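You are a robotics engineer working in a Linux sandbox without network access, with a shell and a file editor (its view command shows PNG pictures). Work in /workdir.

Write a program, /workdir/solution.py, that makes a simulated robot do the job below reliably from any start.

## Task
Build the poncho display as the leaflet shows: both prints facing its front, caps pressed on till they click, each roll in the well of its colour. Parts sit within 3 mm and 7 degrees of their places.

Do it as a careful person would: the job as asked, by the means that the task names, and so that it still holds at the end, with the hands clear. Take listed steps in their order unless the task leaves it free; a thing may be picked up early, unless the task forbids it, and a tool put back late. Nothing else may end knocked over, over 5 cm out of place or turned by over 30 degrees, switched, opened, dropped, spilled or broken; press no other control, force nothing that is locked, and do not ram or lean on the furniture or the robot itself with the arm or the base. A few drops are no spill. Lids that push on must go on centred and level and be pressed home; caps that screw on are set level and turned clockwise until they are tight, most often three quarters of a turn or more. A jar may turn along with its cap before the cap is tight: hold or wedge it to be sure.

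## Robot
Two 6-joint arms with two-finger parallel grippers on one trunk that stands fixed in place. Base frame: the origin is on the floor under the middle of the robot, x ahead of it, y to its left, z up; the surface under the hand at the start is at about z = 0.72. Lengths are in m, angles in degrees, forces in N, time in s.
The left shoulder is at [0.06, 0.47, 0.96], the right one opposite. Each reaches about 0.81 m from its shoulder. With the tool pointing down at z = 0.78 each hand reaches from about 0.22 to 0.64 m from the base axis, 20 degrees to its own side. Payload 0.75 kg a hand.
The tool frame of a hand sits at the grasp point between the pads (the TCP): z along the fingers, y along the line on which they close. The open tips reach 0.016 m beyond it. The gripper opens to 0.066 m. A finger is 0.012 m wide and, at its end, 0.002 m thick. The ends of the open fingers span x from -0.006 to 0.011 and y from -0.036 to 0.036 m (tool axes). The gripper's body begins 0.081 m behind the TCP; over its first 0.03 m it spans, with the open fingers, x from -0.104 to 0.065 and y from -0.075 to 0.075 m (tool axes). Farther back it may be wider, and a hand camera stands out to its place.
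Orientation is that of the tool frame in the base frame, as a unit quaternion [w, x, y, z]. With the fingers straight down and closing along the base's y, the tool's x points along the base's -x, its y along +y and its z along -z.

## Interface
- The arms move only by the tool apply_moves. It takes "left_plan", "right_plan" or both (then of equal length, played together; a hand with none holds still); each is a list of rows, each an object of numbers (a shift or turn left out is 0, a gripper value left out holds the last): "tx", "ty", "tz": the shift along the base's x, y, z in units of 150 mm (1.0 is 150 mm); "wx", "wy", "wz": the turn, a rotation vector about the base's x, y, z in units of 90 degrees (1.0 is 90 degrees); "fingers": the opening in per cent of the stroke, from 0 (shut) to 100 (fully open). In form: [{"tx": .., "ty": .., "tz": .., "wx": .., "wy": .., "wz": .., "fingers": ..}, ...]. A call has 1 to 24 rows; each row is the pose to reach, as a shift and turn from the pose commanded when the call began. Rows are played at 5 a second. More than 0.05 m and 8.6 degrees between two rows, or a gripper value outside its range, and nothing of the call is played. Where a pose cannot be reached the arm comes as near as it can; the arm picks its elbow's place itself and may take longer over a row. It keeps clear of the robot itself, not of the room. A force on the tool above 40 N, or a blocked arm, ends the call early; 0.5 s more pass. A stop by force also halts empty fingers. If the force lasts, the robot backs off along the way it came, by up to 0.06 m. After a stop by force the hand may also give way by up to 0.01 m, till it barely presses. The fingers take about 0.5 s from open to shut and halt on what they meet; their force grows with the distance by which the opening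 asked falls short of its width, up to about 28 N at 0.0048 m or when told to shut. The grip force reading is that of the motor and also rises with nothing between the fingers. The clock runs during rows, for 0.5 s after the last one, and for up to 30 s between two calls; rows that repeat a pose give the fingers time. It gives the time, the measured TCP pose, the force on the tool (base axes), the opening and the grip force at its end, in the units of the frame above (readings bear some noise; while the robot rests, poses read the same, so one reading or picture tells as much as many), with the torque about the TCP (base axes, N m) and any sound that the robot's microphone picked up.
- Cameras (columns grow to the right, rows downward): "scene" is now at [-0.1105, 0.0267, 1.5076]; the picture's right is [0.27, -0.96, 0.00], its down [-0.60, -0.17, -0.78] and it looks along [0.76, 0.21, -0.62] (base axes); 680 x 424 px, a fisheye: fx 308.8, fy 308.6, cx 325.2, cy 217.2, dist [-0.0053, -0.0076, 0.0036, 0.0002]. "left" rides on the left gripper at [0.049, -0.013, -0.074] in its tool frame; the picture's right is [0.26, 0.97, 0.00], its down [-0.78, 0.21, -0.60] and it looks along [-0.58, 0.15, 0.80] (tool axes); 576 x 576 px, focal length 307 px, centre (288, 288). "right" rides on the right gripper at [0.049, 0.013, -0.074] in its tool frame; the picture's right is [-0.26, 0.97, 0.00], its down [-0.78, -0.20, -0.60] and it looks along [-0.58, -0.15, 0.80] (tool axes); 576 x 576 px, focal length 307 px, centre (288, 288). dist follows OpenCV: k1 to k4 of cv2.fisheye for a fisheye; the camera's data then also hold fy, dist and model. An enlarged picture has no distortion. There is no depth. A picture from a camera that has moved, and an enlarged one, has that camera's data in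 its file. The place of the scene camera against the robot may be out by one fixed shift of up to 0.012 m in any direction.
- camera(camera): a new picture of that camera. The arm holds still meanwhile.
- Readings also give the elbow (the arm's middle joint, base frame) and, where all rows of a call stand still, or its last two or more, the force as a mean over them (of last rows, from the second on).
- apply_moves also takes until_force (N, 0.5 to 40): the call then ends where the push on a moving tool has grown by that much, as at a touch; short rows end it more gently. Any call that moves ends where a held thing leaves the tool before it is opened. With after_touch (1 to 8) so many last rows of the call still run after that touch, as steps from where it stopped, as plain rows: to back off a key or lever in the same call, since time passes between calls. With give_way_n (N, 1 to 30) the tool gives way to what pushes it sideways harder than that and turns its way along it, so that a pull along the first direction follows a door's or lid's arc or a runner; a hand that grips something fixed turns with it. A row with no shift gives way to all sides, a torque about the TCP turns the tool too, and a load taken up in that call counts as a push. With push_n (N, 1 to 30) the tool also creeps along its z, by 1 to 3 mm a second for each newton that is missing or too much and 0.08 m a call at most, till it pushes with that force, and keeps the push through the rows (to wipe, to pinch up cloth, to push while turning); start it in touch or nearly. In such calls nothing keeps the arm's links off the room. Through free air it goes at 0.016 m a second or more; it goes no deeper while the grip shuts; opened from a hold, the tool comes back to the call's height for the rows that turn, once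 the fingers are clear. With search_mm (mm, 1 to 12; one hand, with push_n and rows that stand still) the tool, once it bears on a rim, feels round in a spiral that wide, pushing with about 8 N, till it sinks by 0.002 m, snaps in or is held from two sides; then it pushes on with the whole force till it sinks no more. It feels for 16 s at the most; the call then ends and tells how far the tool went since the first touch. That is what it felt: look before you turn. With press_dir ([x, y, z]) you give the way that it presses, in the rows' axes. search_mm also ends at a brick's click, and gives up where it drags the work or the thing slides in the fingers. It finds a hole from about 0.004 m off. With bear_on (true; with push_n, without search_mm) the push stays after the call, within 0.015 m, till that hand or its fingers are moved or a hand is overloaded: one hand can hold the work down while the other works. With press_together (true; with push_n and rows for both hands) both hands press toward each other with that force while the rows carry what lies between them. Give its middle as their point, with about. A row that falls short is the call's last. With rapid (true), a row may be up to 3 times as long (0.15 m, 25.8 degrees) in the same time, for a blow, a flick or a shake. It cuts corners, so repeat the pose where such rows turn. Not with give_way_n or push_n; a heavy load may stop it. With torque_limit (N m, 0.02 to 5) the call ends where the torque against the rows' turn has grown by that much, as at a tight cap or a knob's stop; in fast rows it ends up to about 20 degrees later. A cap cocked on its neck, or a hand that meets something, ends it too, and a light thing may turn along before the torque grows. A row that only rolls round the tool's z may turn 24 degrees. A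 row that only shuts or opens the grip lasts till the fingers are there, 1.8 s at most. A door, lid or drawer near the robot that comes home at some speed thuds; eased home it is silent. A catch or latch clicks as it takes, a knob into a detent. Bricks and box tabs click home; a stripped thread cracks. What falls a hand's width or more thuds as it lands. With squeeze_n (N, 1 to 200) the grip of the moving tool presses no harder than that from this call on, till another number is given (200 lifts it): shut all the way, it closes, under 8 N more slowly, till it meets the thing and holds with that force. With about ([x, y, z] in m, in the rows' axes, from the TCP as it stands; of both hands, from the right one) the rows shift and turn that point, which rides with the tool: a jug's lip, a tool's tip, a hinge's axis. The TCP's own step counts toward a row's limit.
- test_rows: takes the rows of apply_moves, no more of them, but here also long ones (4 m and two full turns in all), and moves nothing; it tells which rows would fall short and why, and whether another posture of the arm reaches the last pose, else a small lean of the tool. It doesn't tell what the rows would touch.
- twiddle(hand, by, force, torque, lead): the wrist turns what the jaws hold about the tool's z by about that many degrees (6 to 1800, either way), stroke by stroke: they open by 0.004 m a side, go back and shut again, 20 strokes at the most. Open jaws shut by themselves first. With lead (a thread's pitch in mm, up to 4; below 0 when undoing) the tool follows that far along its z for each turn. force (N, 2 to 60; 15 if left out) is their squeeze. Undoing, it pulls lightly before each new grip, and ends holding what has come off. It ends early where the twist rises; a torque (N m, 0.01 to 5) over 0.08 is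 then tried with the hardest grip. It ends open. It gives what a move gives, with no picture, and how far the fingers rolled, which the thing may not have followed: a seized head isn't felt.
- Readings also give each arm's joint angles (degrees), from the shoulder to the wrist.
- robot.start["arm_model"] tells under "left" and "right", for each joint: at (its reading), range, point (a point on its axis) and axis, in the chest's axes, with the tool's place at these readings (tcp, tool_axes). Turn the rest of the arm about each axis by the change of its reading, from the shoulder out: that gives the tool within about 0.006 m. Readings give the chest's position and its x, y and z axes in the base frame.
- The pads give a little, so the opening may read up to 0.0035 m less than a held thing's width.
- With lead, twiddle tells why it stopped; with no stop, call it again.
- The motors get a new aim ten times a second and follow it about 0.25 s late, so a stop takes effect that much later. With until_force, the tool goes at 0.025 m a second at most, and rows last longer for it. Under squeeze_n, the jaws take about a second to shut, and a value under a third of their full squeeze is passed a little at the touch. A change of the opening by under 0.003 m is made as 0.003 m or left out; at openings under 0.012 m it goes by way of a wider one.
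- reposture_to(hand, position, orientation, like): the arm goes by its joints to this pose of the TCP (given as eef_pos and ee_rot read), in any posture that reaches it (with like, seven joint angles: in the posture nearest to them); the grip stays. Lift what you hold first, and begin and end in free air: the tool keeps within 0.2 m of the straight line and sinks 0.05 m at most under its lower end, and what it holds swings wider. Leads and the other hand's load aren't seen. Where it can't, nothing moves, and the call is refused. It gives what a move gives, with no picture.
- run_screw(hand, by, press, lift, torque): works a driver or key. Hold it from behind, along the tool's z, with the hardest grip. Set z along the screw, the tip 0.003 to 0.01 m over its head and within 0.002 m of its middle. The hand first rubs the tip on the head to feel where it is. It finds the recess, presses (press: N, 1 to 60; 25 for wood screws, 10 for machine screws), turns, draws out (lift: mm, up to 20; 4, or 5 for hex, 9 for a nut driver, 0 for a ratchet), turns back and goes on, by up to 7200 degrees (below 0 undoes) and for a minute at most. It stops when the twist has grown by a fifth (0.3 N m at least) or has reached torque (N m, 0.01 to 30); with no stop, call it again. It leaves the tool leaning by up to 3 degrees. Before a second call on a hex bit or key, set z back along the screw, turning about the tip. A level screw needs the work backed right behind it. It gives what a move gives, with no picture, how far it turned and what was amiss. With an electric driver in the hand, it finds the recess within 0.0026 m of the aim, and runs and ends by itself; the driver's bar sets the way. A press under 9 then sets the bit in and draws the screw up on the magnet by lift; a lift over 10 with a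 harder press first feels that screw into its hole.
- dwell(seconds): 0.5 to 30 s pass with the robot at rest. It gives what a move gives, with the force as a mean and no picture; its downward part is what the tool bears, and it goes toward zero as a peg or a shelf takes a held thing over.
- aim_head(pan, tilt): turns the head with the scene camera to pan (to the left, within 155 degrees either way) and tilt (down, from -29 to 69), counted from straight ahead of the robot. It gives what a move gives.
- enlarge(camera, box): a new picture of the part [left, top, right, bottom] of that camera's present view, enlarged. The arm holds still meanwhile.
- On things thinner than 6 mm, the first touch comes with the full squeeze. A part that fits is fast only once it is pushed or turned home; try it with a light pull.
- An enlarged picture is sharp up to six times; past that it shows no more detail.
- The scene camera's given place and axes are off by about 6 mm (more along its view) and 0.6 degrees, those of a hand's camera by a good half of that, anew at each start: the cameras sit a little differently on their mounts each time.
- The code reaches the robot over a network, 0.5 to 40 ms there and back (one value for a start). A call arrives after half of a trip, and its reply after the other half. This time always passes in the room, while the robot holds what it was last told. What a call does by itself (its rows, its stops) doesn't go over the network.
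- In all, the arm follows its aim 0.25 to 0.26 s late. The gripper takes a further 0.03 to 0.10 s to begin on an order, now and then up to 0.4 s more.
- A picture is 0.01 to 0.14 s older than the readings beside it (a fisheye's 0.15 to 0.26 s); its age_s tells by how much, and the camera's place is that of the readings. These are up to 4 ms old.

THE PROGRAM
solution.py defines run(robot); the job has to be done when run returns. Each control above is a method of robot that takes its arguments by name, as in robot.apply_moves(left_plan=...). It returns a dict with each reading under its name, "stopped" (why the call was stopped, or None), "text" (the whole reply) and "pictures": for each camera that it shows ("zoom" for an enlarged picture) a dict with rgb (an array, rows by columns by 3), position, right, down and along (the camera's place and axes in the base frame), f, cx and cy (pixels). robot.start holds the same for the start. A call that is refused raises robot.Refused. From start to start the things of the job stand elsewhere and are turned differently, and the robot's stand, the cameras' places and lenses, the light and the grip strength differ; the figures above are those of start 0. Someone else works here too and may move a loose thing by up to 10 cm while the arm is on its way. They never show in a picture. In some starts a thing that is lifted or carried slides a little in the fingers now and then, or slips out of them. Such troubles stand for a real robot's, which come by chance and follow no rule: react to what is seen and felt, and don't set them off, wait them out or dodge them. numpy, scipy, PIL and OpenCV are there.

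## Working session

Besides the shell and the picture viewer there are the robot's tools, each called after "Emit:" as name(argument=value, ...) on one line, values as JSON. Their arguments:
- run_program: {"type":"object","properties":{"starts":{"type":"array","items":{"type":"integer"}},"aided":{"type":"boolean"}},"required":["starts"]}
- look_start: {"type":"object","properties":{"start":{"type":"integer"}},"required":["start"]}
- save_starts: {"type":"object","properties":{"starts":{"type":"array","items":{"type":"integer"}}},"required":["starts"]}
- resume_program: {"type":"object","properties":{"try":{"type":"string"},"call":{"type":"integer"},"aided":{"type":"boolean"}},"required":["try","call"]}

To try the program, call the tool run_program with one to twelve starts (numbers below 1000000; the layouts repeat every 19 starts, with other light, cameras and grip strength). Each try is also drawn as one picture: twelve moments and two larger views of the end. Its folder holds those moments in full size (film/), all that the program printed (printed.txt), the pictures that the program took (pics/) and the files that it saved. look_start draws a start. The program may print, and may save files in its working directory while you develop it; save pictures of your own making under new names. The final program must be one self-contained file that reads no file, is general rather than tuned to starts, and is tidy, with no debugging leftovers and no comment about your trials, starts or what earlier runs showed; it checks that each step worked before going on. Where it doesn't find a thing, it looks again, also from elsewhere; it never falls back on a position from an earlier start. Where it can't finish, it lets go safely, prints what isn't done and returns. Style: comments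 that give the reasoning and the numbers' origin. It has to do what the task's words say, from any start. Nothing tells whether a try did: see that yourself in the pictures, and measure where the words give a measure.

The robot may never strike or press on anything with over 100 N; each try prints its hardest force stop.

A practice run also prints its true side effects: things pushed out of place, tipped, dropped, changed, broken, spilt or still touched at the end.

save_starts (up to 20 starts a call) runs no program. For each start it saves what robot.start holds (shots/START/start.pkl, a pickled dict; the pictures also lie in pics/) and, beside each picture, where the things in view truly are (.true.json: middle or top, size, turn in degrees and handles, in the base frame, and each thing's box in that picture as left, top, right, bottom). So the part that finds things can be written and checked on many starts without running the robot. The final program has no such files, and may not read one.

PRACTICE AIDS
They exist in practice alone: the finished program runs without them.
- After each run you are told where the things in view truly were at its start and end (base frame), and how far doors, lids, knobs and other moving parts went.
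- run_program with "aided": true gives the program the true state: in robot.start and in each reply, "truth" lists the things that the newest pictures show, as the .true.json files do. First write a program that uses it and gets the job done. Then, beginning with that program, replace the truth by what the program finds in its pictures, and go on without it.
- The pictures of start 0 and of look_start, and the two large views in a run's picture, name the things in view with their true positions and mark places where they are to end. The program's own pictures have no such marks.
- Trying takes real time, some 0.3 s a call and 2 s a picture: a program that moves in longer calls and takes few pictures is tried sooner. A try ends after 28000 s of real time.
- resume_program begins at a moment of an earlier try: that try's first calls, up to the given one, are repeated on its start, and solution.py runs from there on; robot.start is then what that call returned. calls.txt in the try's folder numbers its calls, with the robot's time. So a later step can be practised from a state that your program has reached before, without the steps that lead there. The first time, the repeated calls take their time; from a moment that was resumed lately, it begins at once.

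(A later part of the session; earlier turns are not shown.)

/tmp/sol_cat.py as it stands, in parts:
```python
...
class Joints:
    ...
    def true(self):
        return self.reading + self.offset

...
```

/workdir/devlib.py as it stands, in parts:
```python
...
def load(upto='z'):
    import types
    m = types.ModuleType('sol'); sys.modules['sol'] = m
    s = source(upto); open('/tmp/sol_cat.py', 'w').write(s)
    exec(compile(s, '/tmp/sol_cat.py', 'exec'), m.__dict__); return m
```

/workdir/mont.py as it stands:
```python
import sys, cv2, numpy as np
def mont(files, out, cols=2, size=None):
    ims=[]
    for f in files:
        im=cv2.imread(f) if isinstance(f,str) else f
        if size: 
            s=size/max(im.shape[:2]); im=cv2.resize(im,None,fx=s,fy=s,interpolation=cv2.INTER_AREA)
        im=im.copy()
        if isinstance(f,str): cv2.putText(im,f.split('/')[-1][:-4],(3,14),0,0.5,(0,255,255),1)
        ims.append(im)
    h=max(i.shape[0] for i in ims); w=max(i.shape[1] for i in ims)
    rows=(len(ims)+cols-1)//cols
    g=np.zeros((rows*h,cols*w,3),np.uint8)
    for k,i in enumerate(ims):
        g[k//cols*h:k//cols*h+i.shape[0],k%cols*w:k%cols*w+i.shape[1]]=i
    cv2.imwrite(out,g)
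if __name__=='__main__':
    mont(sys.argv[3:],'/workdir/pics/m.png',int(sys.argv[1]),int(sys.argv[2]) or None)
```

```bash
cd /workdir; cat dev.py x1.py devlib.py rep.py fake.py t3.py; ls runs; ls runs/010_start5 runs/010_start5/pics | head -60
```

```text
# ===================================================================== development hooks
import pickle as _pk, time as _time, io as _io, traceback as _tb, os as _os
np.set_printoptions(precision=2, suppress=True, linewidth=200)
class _Log:
    f = open('dev.txt', 'w'); bin = open('dev.pkl', 'wb'); calls = 0; t = 0; views = 0; truth = None; cpu0 = _time.process_time()
def log(*a):
    print(f'[{_Log.calls:3d} {_Log.t:5.0f}s]', *a, file=_Log.f, flush=True)
def dump(*a): _pk.dump(a, _Log.bin); _Log.bin.flush()
class _Robot:
    def __init__(s, r): s._r = r; s.start = r.start; s.Refused = r.Refused
    def __getattr__(s, name):
        def call(**kw):
            try: rep = getattr(s._r, name)(**kw)
            except Exception as e: log('REFUSED', name, str(e)[:300]); raise
            finally: _Log.calls += 1
            _Log.t = rep.get('time_s', _Log.t); _Log.last = rep
            if rep.get('truth'): _Log.truth = rep['truth']
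            if name not in ('enlarge', 'camera'):
                extra = [l for l in rep['text'].split('\n') if l and not l.startswith(('time_s', 'left_', 'right_', 'chest', 'head'))]
                if extra or rep['stopped']: log('   text:', name, extra, rep['stopped'] if rep['stopped'] not in extra else '')
            return rep
        return call
def mmdeg(T): x = untwist(T); return np.r_[x[:3] * 1e3, np.degrees(x[3:])].round(1)
_view = Scene.view
def _view2(self, points, arm=None):
    v = _view(self, points, arm); _Log.views += 1; v.no = _Log.views; v.cam = arm.hand if arm else 'scene'
    dump('view', v.no, v.cam, _Log.calls, cv2.imencode('.jpg', v.rgb[..., ::-1], [1, 96])[1].tobytes(), v.focal, v.centre, v.eye.world(), _Log.truth); return v
Scene.view = _view2
_fit = Scene.fit
_SH = {BOARD: 'BOARD', PLINTH: 'PLINTH', SIGN: 'SIGN', STRIP: 'STRIP', POST: 'POST', CAP: 'CAP', ROLL: 'ROLL'}
def _fit2(self, view, part, doubt=None):
    t = _time.process_time(); m = _fit(self, view, part, doubt); exp = inverse(view.eye.world()) @ part.world(); cov = self.covers(view, part)
    E = visible_edges(view, part.shape, m.relative, cov)
    d = self.belief.doubt(part, view.eye) + spread(0.2, 0.1) if doubt is None else doubt
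    dump('fit', view.no, part.name, _SH[part.shape], exp, d, m.relative, m.share, E.astype(np.float32), [(s.corners.astype(np.float32), s.planes.astype(np.float32), g) for s, g in cov])
    log(f'   fit v{view.no} {view.cam[0]} {part.name} n={m.count} share={m.share:.2f} d={mmdeg(inverse(exp) @ m.relative)} {_time.process_time() - t:.1f}s')
    return m
Scene.fit = _fit2
_follow = Arm.follow
def _follow2(self, path, speed=1.0, opening=None, free=True, **o):
    q0 = self.joints.reading.copy(); t0 = _Log.t; r = _follow(self, path, speed, opening, free, **o)
    goal = np.array(path[-1]); T = tool_at(self.hand, goal); e = (self.joints.world()[:3, 3] - T[:3, 3]) * 1e3
    cmd = joints_for(self.hand, self.command)[0]
    dump('move', self.hand, q0, np.array(path) - self.joints.offset, cmd, self.joints.reading.copy(), free, speed, self.width)
    log(f'   {self.hand[0]} move {_Log.t - t0:.1f}s to {T[:3, 3].round(3).tolist()} err {e.round(1)} dq {np.degrees(self.joints.true() - goal).round(2)} w={self.width * 1e3:.1f} F={_Log.last[self.hand + "_ft_force"]}')
    return r
Arm.follow = _follow2
class _P(_pk.Pickler):
    def persistent_id(s, o):
        if isinstance(o, _Robot): return ('robot',)
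        if isinstance(o, Shape): return ('g', _SH[o])
        if isinstance(o, type) and globals().get(o.__name__) is o and o.__module__ == Scene.__module__: return ('g', o.__name__)
    def reducer_override(s, o):
        if not isinstance(o, (type, Shape, _Robot)) and type(o).__module__ == Scene.__module__ and hasattr(o, '__dict__') and not callable(o): return (object.__new__, (type(o),), o.__dict__)
        return NotImplemented
def checkpoint(job, tag):
    _P(open(f'ck_{_Log.calls}_{tag}.pkl', 'wb')).dump((job, _Log.calls, _Log.views)); log('CHECKPOINT', tag, 'cpu', round(_time.process_time() - _Log.cpu0))
def restore(robot, path):
    class U(_pk.Unpickler):
        def persistent_load(s, p): return robot if p[0] == 'robot' else globals()[p[1]]
    job, _Log.calls, _Log.views = U(open(path, 'rb')).load(); return job
def run(robot):
    robot = _Robot(robot)
    try:
        h = Handler(robot); sc = h.scene
        h.survey(); checkpoint(h, 'survey')
        for p in [sc.board] + sc.parts: log(p.name, p.known, (p.world()[:3, 3] * 1e3).round(1), round(yaw_of(p.world()), 1))
        for arm in sc.arms:
            h.calibrate(arm); log(arm.hand, 'offset', np.degrees(arm.joints.offset), 'sd', np.degrees(np.sqrt(np.diag(h.belief.covariance)[arm.joints.slot])))
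        h.note_stands(); checkpoint(h, 'cal')
        for p in [sc.board] + sc.parts: log(p.name, p.known, (p.world()[:3, 3] * 1e3).round(1), round(yaw_of(p.world()), 1))
    except Exception:
        log(_tb.format_exc()); print(_tb.format_exc()[-600:])
import pickle, json, glob, os, sys, time
import numpy as np, cv2
np.set_printoptions(precision=4, suppress=True, linewidth=170)
def source(upto='z'):
    return ''.join(open(f).read() for f in sorted(glob.glob('/workdir/src/*.py')) if os.path.basename(f)[0] <= upto)
def load(upto='z'):
    import types
    m = types.ModuleType('sol'); sys.modules['sol'] = m
    s = source(upto); open('/tmp/sol_cat.py', 'w').write(s)
    exec(compile(s, '/tmp/sol_cat.py', 'exec'), m.__dict__); return m
from devlib import *
from mont import mont
S=load('f'); globals().update({k:v for k,v in S.__dict__.items() if not k.startswith('__')})
class Eye:
    def __init__(s,T): s.T=T
    def world(s): return s.T
def read(run):
    f=open(glob.glob(f'/workdir/runs/{run}*/dev.pkl')[0],'rb'); V={}; F=[]; M=[]
    while True:
        try: e=pickle.load(f)
        except Exception: break
        if e[0]=='view': V[e[1]]=e
        elif e[0]=='fit': F.append(e)
        else: M.append(e)
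    return V,F,M
def mkview(e):
    rgb=cv2.imdecode(np.frombuffer(e[4],np.uint8),1)[...,::-1]
    return View(dict(rgb=np.ascontiguousarray(rgb),f=e[5],cx=e[6][0]+.5,cy=e[6][1]+.5),Eye(e[7]))
def covers_of(f): return [(Solid(c.astype(float),p.astype(float)),g) for c,p,g in f[9]]
def overlay(V,F,no,size=500,crop=False,name=None):
    v=mkview(V[no]); k=size/v.size[0]; box=(0,0,v.size[0])
    fs=[f for f in F if f[1]==no and len(f[8]) and (name is None or name in f[2])]
    if crop and fs:
        p=v.trace(fs[-1][6],fs[-1][8].astype(float))[0]; r=np.ptp(p,axis=0).max()*.6+8; c=(p.min(0)+p.max(0))/2; box=(c[0]-r,c[1]-r,2*r); k=size/box[2]
    A=np.array([[k,0,(.5-box[0])*k-.5],[0,k,(.5-box[1])*k-.5]])
    src=v.rgb if k>=1 else cv2.GaussianBlur(v.rgb,(0,0),.4/k)
    im=cv2.warpAffine(src,A,(size,size),flags=cv2.INTER_LINEAR)
    for f in fs:
        p,n,_=v.trace(f[6],f[8].astype(float)); miss,ok=v.edge_near(p,n,2); ok&=np.abs(miss)<1.3
        for (x,y),o in zip(p@A[:,:2].T+A[:,2],ok): cv2.circle(im,(int(x*16),int(y*16)),14,(0,255,255) if o else (255,0,255),-1,cv2.LINE_AA,4)
    cv2.putText(im,f"v{no} "+' '.join(f"{f[2][:4]}{f[7]:.2f}" for f in fs),(3,14),0,.45,(255,255,0),1)
    return np.ascontiguousarray(im[...,::-1])
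if __name__=='__main__':
    # rep.py run cols size v1 v2c run2:v3 ...
    run=sys.argv[1]; V,F,M=read(run); out=[]
    for a in sys.argv[4:]:
        if ':' in a: run,a=a.split(':'); V,F,M=read(run)
        out.append(overlay(V,F,int(a.rstrip('cn')),int(sys.argv[3]),a.endswith('c'),'none' if a.endswith('n') else None))
    mont(out,'/workdir/pics/m.png',int(sys.argv[2]))
from devlib import *
S=load('g'); globals().update({k:v for k,v in S.__dict__.items() if not k.startswith('__')})
class Fake:
    def __init__(s,i): s.start=pickle.load(open(f'/workdir/shots/{i}/start.pkl','rb'))
def truth_scene(i):
    sc=Scene(Fake(i)); tr=json.load(open(f'/workdir/shots/{i}/pics/000_scene.true.json'))['things']
    def T(t,z=0): return shift(*t['centre'][:2],BOARD_TOP+z)@turn_z(t['yaw'])
    def get(n): return [t for t in tr if n in t['name']]
    sc.board.put(sc.belief,T(get('board')[0]),RESTING); sc.plinth.put(sc.belief,T(get('plinth')[0],.04),RESTING)
    for p,t in zip([sc.sign,sc.strip,*sc.posts,*sc.caps,*sc.rolls],get('sign')+get('strip')+get('post')+get('cap')+[get(c+' poncho')[0] for c in ROLL_COLOURS]):
        p.put(sc.belief,T(t),RESTING); sc.stands+=[s.at(inverse(sc.board.world())@p.world()) for s in p.shape.stand]
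    for a in sc.arms: a.joints.reading=PARKED.copy()
    return sc
from fake import *
def desc(g):
    z=g[:3,2]; lean=np.degrees(np.arccos(-z[2])); return f"x{g[0,3]*1e3:.0f} z{g[2,3]*1e3:.0f} l{lean:.0f}{'r' if g[2,0]>1e-6 else ''}"
def simulate(i,verbose=True):
    sc=truth_scene(i); pl=Planner(sc); B=sc.board.world(); T=yaw_of(sc.plinth.world())>0
    mid=shift(*B[:3,3])@turn_z(yaw_of(B)+90)
    dx=max(.025 if T else -.012,min(sc.plinth.world()[0,3],.44)-B[0,3]); dy=np.clip(-.5*B[1,3],-.02,.03)
    sc.plinth.local=mid@shift(dx,dy,.04)@turn_z(90 if T else -90); P=sc.plinth.world(); top=P[2,3]
    out=[]
    def bring(part,goal):
        holder=None; txt=''
        for n in range(4):
            t0=time.time(); leg=pl.leg(part,goal,holder)
            if not np.isfinite(leg.cost):
                txt+='FAIL'; part.put(sc.belief,goal.seats[0],RESTING); break
            arm=leg.arm
            try:
                if holder is None:
                    q=arm.joints_for(part.world()@leg.grip@shift(z=-BACK)); r=pl.route(arm,q,part.shape.opening)
                arm.joints.reading=arm.joints_for(shift(z=.035)@part.world()@leg.grip)
                part.put(sc.belief,arm.tool.world()@inverse(leg.grip),RESTING,arm.tool)
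                c=pl.costs(arm,part,leg.berth,leg.grip[None])[:,0]; k=c.argmin()
                r=pl.route(arm,arm.joints_for(leg.berth.lifted()[k]@leg.grip),part.shape.width,part)
            except Trouble as e: txt+='NOROUTE '; k=0; r=[]
            seat=leg.berth.seats[k]
            txt+=f"{arm.hand[0].upper()}{leg.cost:.0f}[{desc(leg.grip)}]"+(f"+{(seat[2,3]-goal.seats[0,2,3])*1e3:.0f}" if leg.berth is goal and seat[2,3]-goal.seats[0,2,3]>.001 else '')
            if leg.berth.kind=='shift':
                arm.joints.reading=arm.joints_for(seat@leg.next_grip); part.put(sc.belief,seat,RESTING,arm.tool); holder=arm
            else:
                part.put(sc.belief,goal.seats[0] if leg.berth is goal else seat,RESTING); holder=None; arm.joints.reading=PARKED.copy()
            if leg.berth is goal: break
        out.append(part.name[:4]+':'+txt)
    t0=time.time()
    posts=sorted(sc.posts,key=lambda p:p.world()[0,3]); order=sorted(range(2),key=lambda k:-(P@shift(*SOCKETS[k]))[1,3])
    for p,k in zip(posts,order): bring(p,Berth((P@shift(*SOCKETS[k])@turn_z(180*k))[None],top+.012))
    h=np.array([0,.015,.03,.045,.06]); bring(sc.sign,Berth(P@shift(0,.05,h),top+.148,(h/.025)**2))
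    for c,p in zip(sc.caps,posts): bring(c,Berth(p.world()@shift(PEG_X,0,POST_HIGH)@ALL_ROUND,top+.155))
    bring(sc.strip,Berth((P@shift(*SLOT))[None],top+.012))
    for k in sorted(range(6),key=lambda k:(P@shift(*WELLS[k]))[1,3]):
        h=np.repeat([0,.012],24); bring(sc.rolls[k],Berth(P@shift(*WELLS[k])@shift(z=h)@np.tile(ALL_ROUND,(2,1,1)),top+.012,(h/.008)**2))
    print(i,'T' if T else 'N',B[:2,3],f'{time.time()-t0:.0f}s',' '.join(out),flush=True)
for i in map(int,sys.argv[1:]): simulate(i)
002_start1
003_start1
004_start5
005_start10
006_start13
006_start5
006_start9
007_start13
008_start13
009_start13
010_start12
010_start14
010_start18
010_start5
runs/010_start5:
calls.txt
ck_18_survey.pkl
ck_43_cal.pkl
dev.pkl
dev.txt
film
film.png
pics
printed.txt
solution.py

runs/010_start5/pics:
000_left.json
000_left.png
000_right.json
000_right.png
000_scene.json
000_scene.png
004_scene.json
004_scene.png
005_zoom.json
005_zoom.png
006_zoom.json
006_zoom.png
007_zoom.json
007_zoom.png
009_zoom.json
009_zoom.png
010_zoom.json
010_zoom.png
011_zoom.json
011_zoom.png
012_zoom.json
012_zoom.png
013_zoom.json
013_zoom.png
014_zoom.json
014_zoom.png
015_zoom.json
015_zoom.png
017_zoom.json
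017_zoom.png
018_zoom.json
018_zoom.png
020_zoom.json
020_zoom.png
021_zoom.json
021_zoom.png
024_zoom.json
024_zoom.png
028_zoom.json
028_zoom.png
031_zoom.json
031_zoom.png
033_zoom.json
033_zoom.png
037_zoom.json
037_zoom.png
043_zoom.json
```

```bash
cd /workdir; python3 rep.py 010_start5 2 700 1n 010_start12:1n 010_start14:1n 010_start18:1n; cat runs/010_start5/dev.txt | cut -c1-170 | head -70; cat runs/010_start5/calls.txt | head -8; cat runs/010_start5/pics/005_zoom.json
```

```text
[  5     5s]    fit v1 s board n=186 share=0.66 d=[1.8 7.7 0.9 0.1 0.2 0.1] 0.3s
[  6     5s]    fit v2 s plinth n=559 share=0.53 d=[-1.2  3.6  0.5 -0.4 -0.1  0.5] 0.4s
[  6     5s]    fit v2 s plinth n=559 share=0.95 d=[ 0.9 20.1  0.6 -0.2 -0.   0.4] 0.3s
[  7     5s]    fit v3 s sign n=411 share=0.93 d=[ 1.3  0.6 -0.1 -0.1  0.3  0.4] 0.6s
[  7     5s]    fit v3 s sign n=411 share=0.93 d=[-0.  0. -0.  0. -0. -0.] 0.1s
[  8     5s]    fit v4 s red roll n=183 share=0.64 d=[ 3.3  0.3  0.1  0.2 -0.  -0. ] 0.2s
[  9     5s]    fit v5 s orange roll n=186 share=0.68 d=[ 6.7  0.9  0.2 -0.2  0.8 -0.1] 0.2s
[ 10     5s]    fit v6 s yellow roll n=186 share=0.71 d=[ 3.  -0.4  0.1 -0.3  0.6  0. ] 0.3s
[ 11     5s]    fit v7 s green roll n=186 share=0.60 d=[ 2.9  3.3  0.1  0.2 -0.2 -0. ] 0.3s
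[ 12     5s]    fit v8 s blue roll n=183 share=0.66 d=[ 2.4  0.3  0.1 -0.4  0.7  0. ] 0.2s
[ 13     5s]    fit v9 s purple roll n=186 share=0.63 d=[ 2.5 -0.   0.1 -0.2  0.3 -0. ] 0.2s
[ 14     5s]    fit v10 s strip n=228 share=0.93 d=[-0.2 -2.9 -0.  -0.3  0.1 -1.5] 0.7s
[ 14     5s]    fit v10 s strip n=228 share=0.93 d=[ 0.  0. -0.  0. -0. -0.] 0.1s
[ 15     5s]    fit v11 s post n=177 share=0.53 d=[-0.7 -5.9  0.1 -0.1 -0.2  0.8] 0.4s
[ 15     5s]    fit v11 s post n=172 share=0.55 d=[-5.5  0.7  0.1 -0.2 -0.1  0.9] 0.3s
[ 15     5s]    fit v11 s post n=231 share=0.60 d=[0.8 6.5 0.  0.1 0.2 0.7] 0.4s
[ 15     5s]    fit v11 s post n=230 share=0.46 d=[ 6.6 -0.8  0.1  0.2 -0.2  0.6] 0.4s
[ 16     5s]    fit v12 s post n=230 share=0.62 d=[-3.2 -4.7  0.1 -0.2 -0.3  1.9] 0.6s
[ 16     5s]    fit v12 s post n=173 share=0.59 d=[-11.1   3.   -0.1  -0.3  -0.2   2.2] 0.4s
[ 16     5s]    fit v12 s post n=231 share=0.66 d=[ 3.9  5.3  0.  -0.1  0.2  4.3] 0.4s
[ 16     5s]    fit v12 s post n=229 share=0.46 d=[ 7.1 -3.7 -0.1  0.2  0.7  4.2] 0.5s
[ 17     5s]    fit v13 s cap n=73 share=0.72 d=[ 1.6 -0.   0.2  0.1  0.1 -0. ] 0.2s
[ 18     5s]    fit v14 s cap n=73 share=0.67 d=[-1.  -0.6  0.2  0.2  0.1 -0.1] 0.2s
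[ 18     5s] CHECKPOINT survey cpu 59
[ 18     5s] board True [384.6  -3.8 729.8] 90.4
[ 18     5s] plinth True [436.1  -3.5 769.4] -89.5
[ 18     5s] sign True [ 393.6 -224.4  728.9] -179.6
[ 18     5s] red roll True [287.1 237.1 729.2] -0.5
[ 18     5s] orange roll True [467.3 238.2 729.3] -1.5
[ 18     5s] yellow roll True [376.8 237.3 729.2] 0.2
[ 18     5s] green roll True [286.9 328.2 729.1] -1.0
[ 18     5s] blue roll True [466.4 328.4 729.1] -0.0
[ 18     5s] purple roll True [376.4 328.1 729.1] -0.2
[ 18     5s] strip True [271.7  -4.9 728.9] -89.6
[ 18     5s] post True [ 374.1 -294.5  729.1] 60.7
[ 18     5s] post True [ 472.9 -301.7  729. ] 64.3
[ 18     5s] cap True [ 288.3 -289.9  729.3] -0.6
[ 18     5s] cap True [ 288.8 -360.   729.2] -1.3
[ 19    59s]    text: apply_moves ["left joints allow a turn about the tool's z of: [160.0, -180.0]"] None
[ 19    59s]    l move 54.2s to [0.379, 0.11, 0.975] err [-0.3 -1.1  2.2] dq [ 0.1  -0.23 -0.04  0.05 -0.15  0.13] w=66.0 F=[-6.8, 8.4, -0.4]
[ 20    59s]    fit v15 l plinth n=503 share=0.94 d=[-3.7 15.2 -7.1  4.5  4.2 -3.6] 1.0s
[ 21    63s]    text: apply_moves ["left joints allow a turn about the tool's z of: [110.0, -240.0]"] None
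[ 22    67s]    text: apply_moves ["left joints allow a turn about the tool's z of: [80.0, -260.0]"] None
[ 22    67s]    l move 7.9s to [0.368, 0.082, 0.902] err [ 0.6 -0.2  1.4] dq [-0.14 -0.19  0.04 -0.05 -0.3  -0.23] w=66.0 F=[3.2, -6.6, -4.4]
[ 23    67s]    fit v16 l plinth n=457 share=0.91 d=[ 5.4  1.1  3.3 -0.3 -0.7 -0.2] 1.4s
[ 24    72s]    text: apply_moves ["left joints allow a turn about the tool's z of: [160.0, -190.0]"] None
[ 24    72s]    l move 5.5s to [0.321, 0.166, 0.918] err [ 1.  -0.5  4.9] dq [ 0.08 -0.63 -0.19  0.68 -0.08 -0.23] w=66.0 F=[6.5, -7.3, -6.8]
[ 25    72s]    fit v17 l plinth n=506 share=0.92 d=[ 2.3 -1.1  1.2  0.1 -0.2 -0.2] 0.3s
[ 26    77s]    text: apply_moves ["left joints allow a turn about the tool's z of: [90.0, -250.0]"] None
[ 26    77s]    l move 4.9s to [0.333, 0.027, 0.966] err [-1.2 -0.8 -0.7] dq [ 0.07  0.03 -0.07  0.32 -0.04  0.09] w=66.0 F=[-1.8, 9.7, 0.1]
[ 27    77s]    fit v18 l plinth n=363 share=0.96 d=[-0.1 -0.  -0.4 -0.1 -0.   0. ] 0.1s
[ 28    82s]    text: apply_moves ["left joints allow a turn about the tool's z of: [170.0, -170.0]"] None
[ 29    87s]    text: apply_moves ["left joints allow a turn about the tool's z of: [220.0, -130.0]"] None
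[ 29    87s]    l move 10.3s to [0.425, 0.212, 0.918] err [-0.4  0.2 -0.6] dq [-0.04  0.08 -0.06 -0.29  0.11 -0.04] w=66.0 F=[9.2, -2.1, -5.1]
[ 30    87s]    fit v19 l plinth n=502 share=0.92 d=[ 0.  -0.5 -2.4  0.1  0.3 -0.1] 0.2s
[ 30    87s] left offset [-1.67 -0.11  0.14  6.17  0.05  0.39] sd [0.44 0.2  0.16 0.08 0.07 0.39]
[ 31    91s]    text: apply_moves ["left joints allow a turn about the tool's z of: [190.0, -150.0]"] None
[ 32    94s]    text: apply_moves ["left joints allow a turn about the tool's z of: [170.0, -170.0]"] None
[ 32    94s]    l move 6.6s to [0.279, 0.411, 1.094] err [-2.4  1.6  4.6] dq [ 0.03 -0.99 -0.14 -0.3   0.21 -0.03] w=66.0 F=[1.6, -0.4, -3.7]
[ 33    98s]    text: apply_moves ["right joints allow a turn about the tool's z of: [190.0, -160.0]"] None
[ 33    98s]    r move 3.6s to [0.378, -0.13, 0.976] err [0.3 1.2 2.6] dq [-0.05 -0.25 -0.08  0.28 -0.22 -0.1 ] w=66.0 F=[-4.7, -5.2, 0.1]
[ 34    98s]    fit v20 r plinth n=418 share=0.96 d=[-12.   -6.9   2.5  -1.    1.7   1. ] 1.1s
[ 35   102s]    text: apply_moves ["right joints allow a turn about the tool's z of: [230.0, -110.0]"] None
[ 36   106s]    text: apply_moves ["right joints allow a turn about the tool's z of: [260.0, -90.0]"] None
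[ 36   106s]    r move 7.9s to [0.367, -0.102, 0.903] err [-0.8  0.9  1.9] dq [ 0.11 -0.23 -0.07  0.31  0.01 -0.02] w=66.0 F=[5.1, 11.5, -3.5]
[ 37   106s]    fit v21 r plinth n=449 share=0.96 d=[ 1.4  7.6  1.9  0.3 -0.1 -0.4] 0.5s
[ 38   110s]    text: apply_moves ["right joints allow a turn about the tool's z of: [250.0, -90.0]"] None
[ 38   110s]    r move 4.3s to [0.409, -0.057, 0.921] err [-1.1  0.8 -0.9] dq [ 0.03  0.25 -0.37  0.33  0.32  0.08] w=66.0 F=[-11.0, -16.7, -3.3]
[ 39   110s]    fit v22 r plinth n=357 share=0.97 d=[-0.8  1.3  0.5  0.1  0.   0. ] 0.1s
[ 40   114s]    text: apply_moves ["right joints allow a turn about the tool's z of: [240.0, -100.0]"] None
1 1.9 s reposture_to
2 3.4 s reposture_to
3 4.6 s aim_head
4 4.6 s camera
5 4.7 s enlarge
6 9.4 s enlarge
7 39.4 s enlarge
8 40.4 s enlarge
{"position": [-0.1186, -0.0001, 1.4883], "right": [-0.0007, -1.0, 0.0], "down": [-0.7671, 0.0006, -0.6415], "along": [0.6415, -0.0005, -0.7671], "f": 332.0, "cx": 341.6, "cy": 346.6, "age_s": 0.198}
```

View /workdir/pics/m.png

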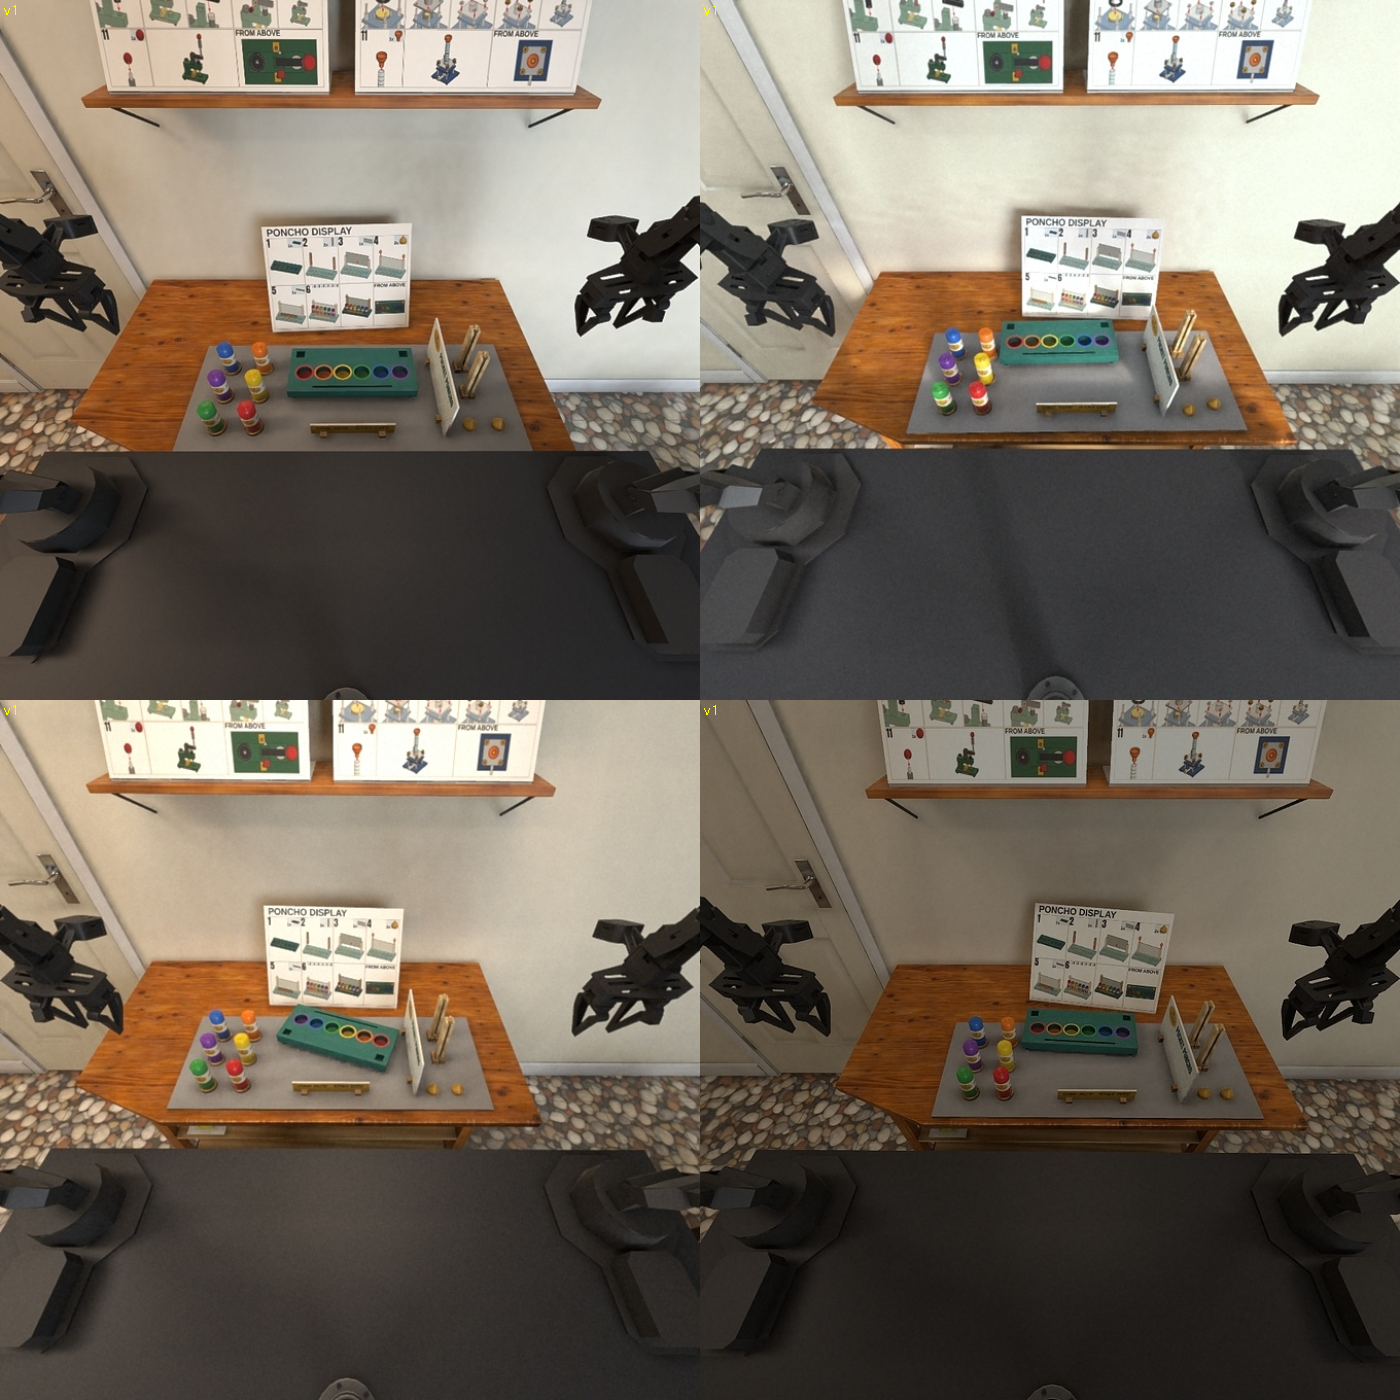

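```bash
cd /workdir; python3 - <<'E'
import json
for i in (5,12):
    tr=json.load(open(f'shots/{i}/pics/000_scene.true.json'))['things']
    for t in tr: print(i,{k:v for k,v in t.items() if k!='box'})
    break
E
sed -n 60,200p runs/010_start5/dev.txt | grep -v 'text:' | tail -16; python3 rep.py 010_start5 3 520 1c 4c 5c 11c 13c 10c
```

```text
5 {'name': 'display plinth', 'centre': [0.439, -0.01, 0.749], 'size': [0.33, 0.144, 0.04], 'yaw': -90.0, 'tilt': 0, 'foot_top_z': [0.729, 0.769]}
5 {'name': 'display sign', 'centre': [0.395, -0.23, 0.797], 'size': [0.272, 0.005, 0.136], 'yaw': -180.0, 'tilt': 0, 'foot_top_z': [0.729, 0.865]}
5 {'name': 'shelf strip', 'centre': [0.274, -0.011, 0.749], 'size': [0.2, 0.005, 0.04], 'yaw': -90.0, 'tilt': 0, 'foot_top_z': [0.729, 0.769]}
5 {'name': 'grooved post', 'centre': [0.471, -0.31, 0.812], 'size': [0.022, 0.022, 0.167], 'yaw': -180.0, 'tilt': 0, 'foot_top_z': [0.729, 0.896]}
5 {'name': 'grooved post', 'centre': [0.386, -0.31, 0.812], 'size': [0.022, 0.022, 0.167], 'yaw': -180.0, 'tilt': 0, 'foot_top_z': [0.729, 0.896]}
5 {'name': 'red poncho roll', 'centre': [0.287, 0.229, 0.776], 'size': [0.038, 0.038, 0.095], 'yaw': -90.0, 'tilt': 0, 'foot_top_z': [0.729, 0.824]}
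5 {'name': 'orange poncho roll', 'centre': [0.467, 0.23, 0.776], 'size': [0.038, 0.038, 0.095], 'yaw': -90.0, 'tilt': 0, 'foot_top_z': [0.729, 0.824]}
5 {'name': 'yellow poncho roll', 'centre': [0.377, 0.23, 0.776], 'size': [0.038, 0.038, 0.095], 'yaw': -90.0, 'tilt': 0, 'foot_top_z': [0.729, 0.824]}
5 {'name': 'green poncho roll', 'centre': [0.287, 0.319, 0.776], 'size': [0.038, 0.038, 0.095], 'yaw': -90.0, 'tilt': 0, 'foot_top_z': [0.729, 0.824]}
5 {'name': 'blue poncho roll', 'centre': [0.467, 0.32, 0.776], 'size': [0.038, 0.038, 0.095], 'yaw': -90.0, 'tilt': 0, 'foot_top_z': [0.729, 0.824]}
5 {'name': 'purple poncho roll', 'centre': [0.377, 0.32, 0.776], 'size': [0.038, 0.038, 0.095], 'yaw': -90.0, 'tilt': 0, 'foot_top_z': [0.729, 0.824]}
5 {'name': 'drop cap', 'centre': [0.29, -0.296, 0.746], 'size': [0.031, 0.03, 0.034], 'yaw': 90.0, 'tilt': 0, 'foot_top_z': [0.729, 0.763]}
5 {'name': 'drop cap', 'centre': [0.291, -0.366, 0.746], 'size': [0.031, 0.03, 0.034], 'yaw': 90.0, 'tilt': 0, 'foot_top_z': [0.729, 0.763]}
5 {'name': 'grey parts board', 'centre': [0.389, -0.01, 0.733], 'size': [0.84, 0.34, 0.027], 'yaw': -90.0, 'tilt': 0, 'foot_top_z': [0.72, 0.747]}
[ 43   118s] right offset [ 0.58 -0.03  0.21 -2.26  0.2   1.86] sd [0.11 0.16 0.17 0.1  0.13 0.38]
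[ 43   118s] CHECKPOINT cal cpu 66
[ 43   118s] board True [386.4 -13.2 729.9] 89.9
[ 43   118s] plinth True [438.  -13.3 769.4] -90.0
[ 43   118s] sign True [ 393.4 -233.8  728.9] 179.9
[ 43   118s] red roll True [290.9 228.6 729.1] -0.5
[ 43   118s] orange roll True [470.9 228.1 729.3] -1.6
[ 43   118s] yellow roll True [380.7 228.1 729.2] 0.2
[ 43   118s] green roll True [291.4 319.7 729.1] -1.0
[ 43   118s] blue roll True [471.1 318.5 729.1] -0.0
[ 43   118s] purple roll True [381.1 318.9 729.1] -0.2
[ 43   118s] strip True [273.5 -13.3 728.9] -90.1
[ 43   118s] post True [ 373.4 -303.7  729.1] 60.2
[ 43   118s] post True [ 472.1 -311.7  729.1] 63.9
[ 43   118s] cap True [ 287.6 -298.3  729.3] -0.6
[ 43   118s] cap True [ 287.4 -368.4  729.2] -1.3
```

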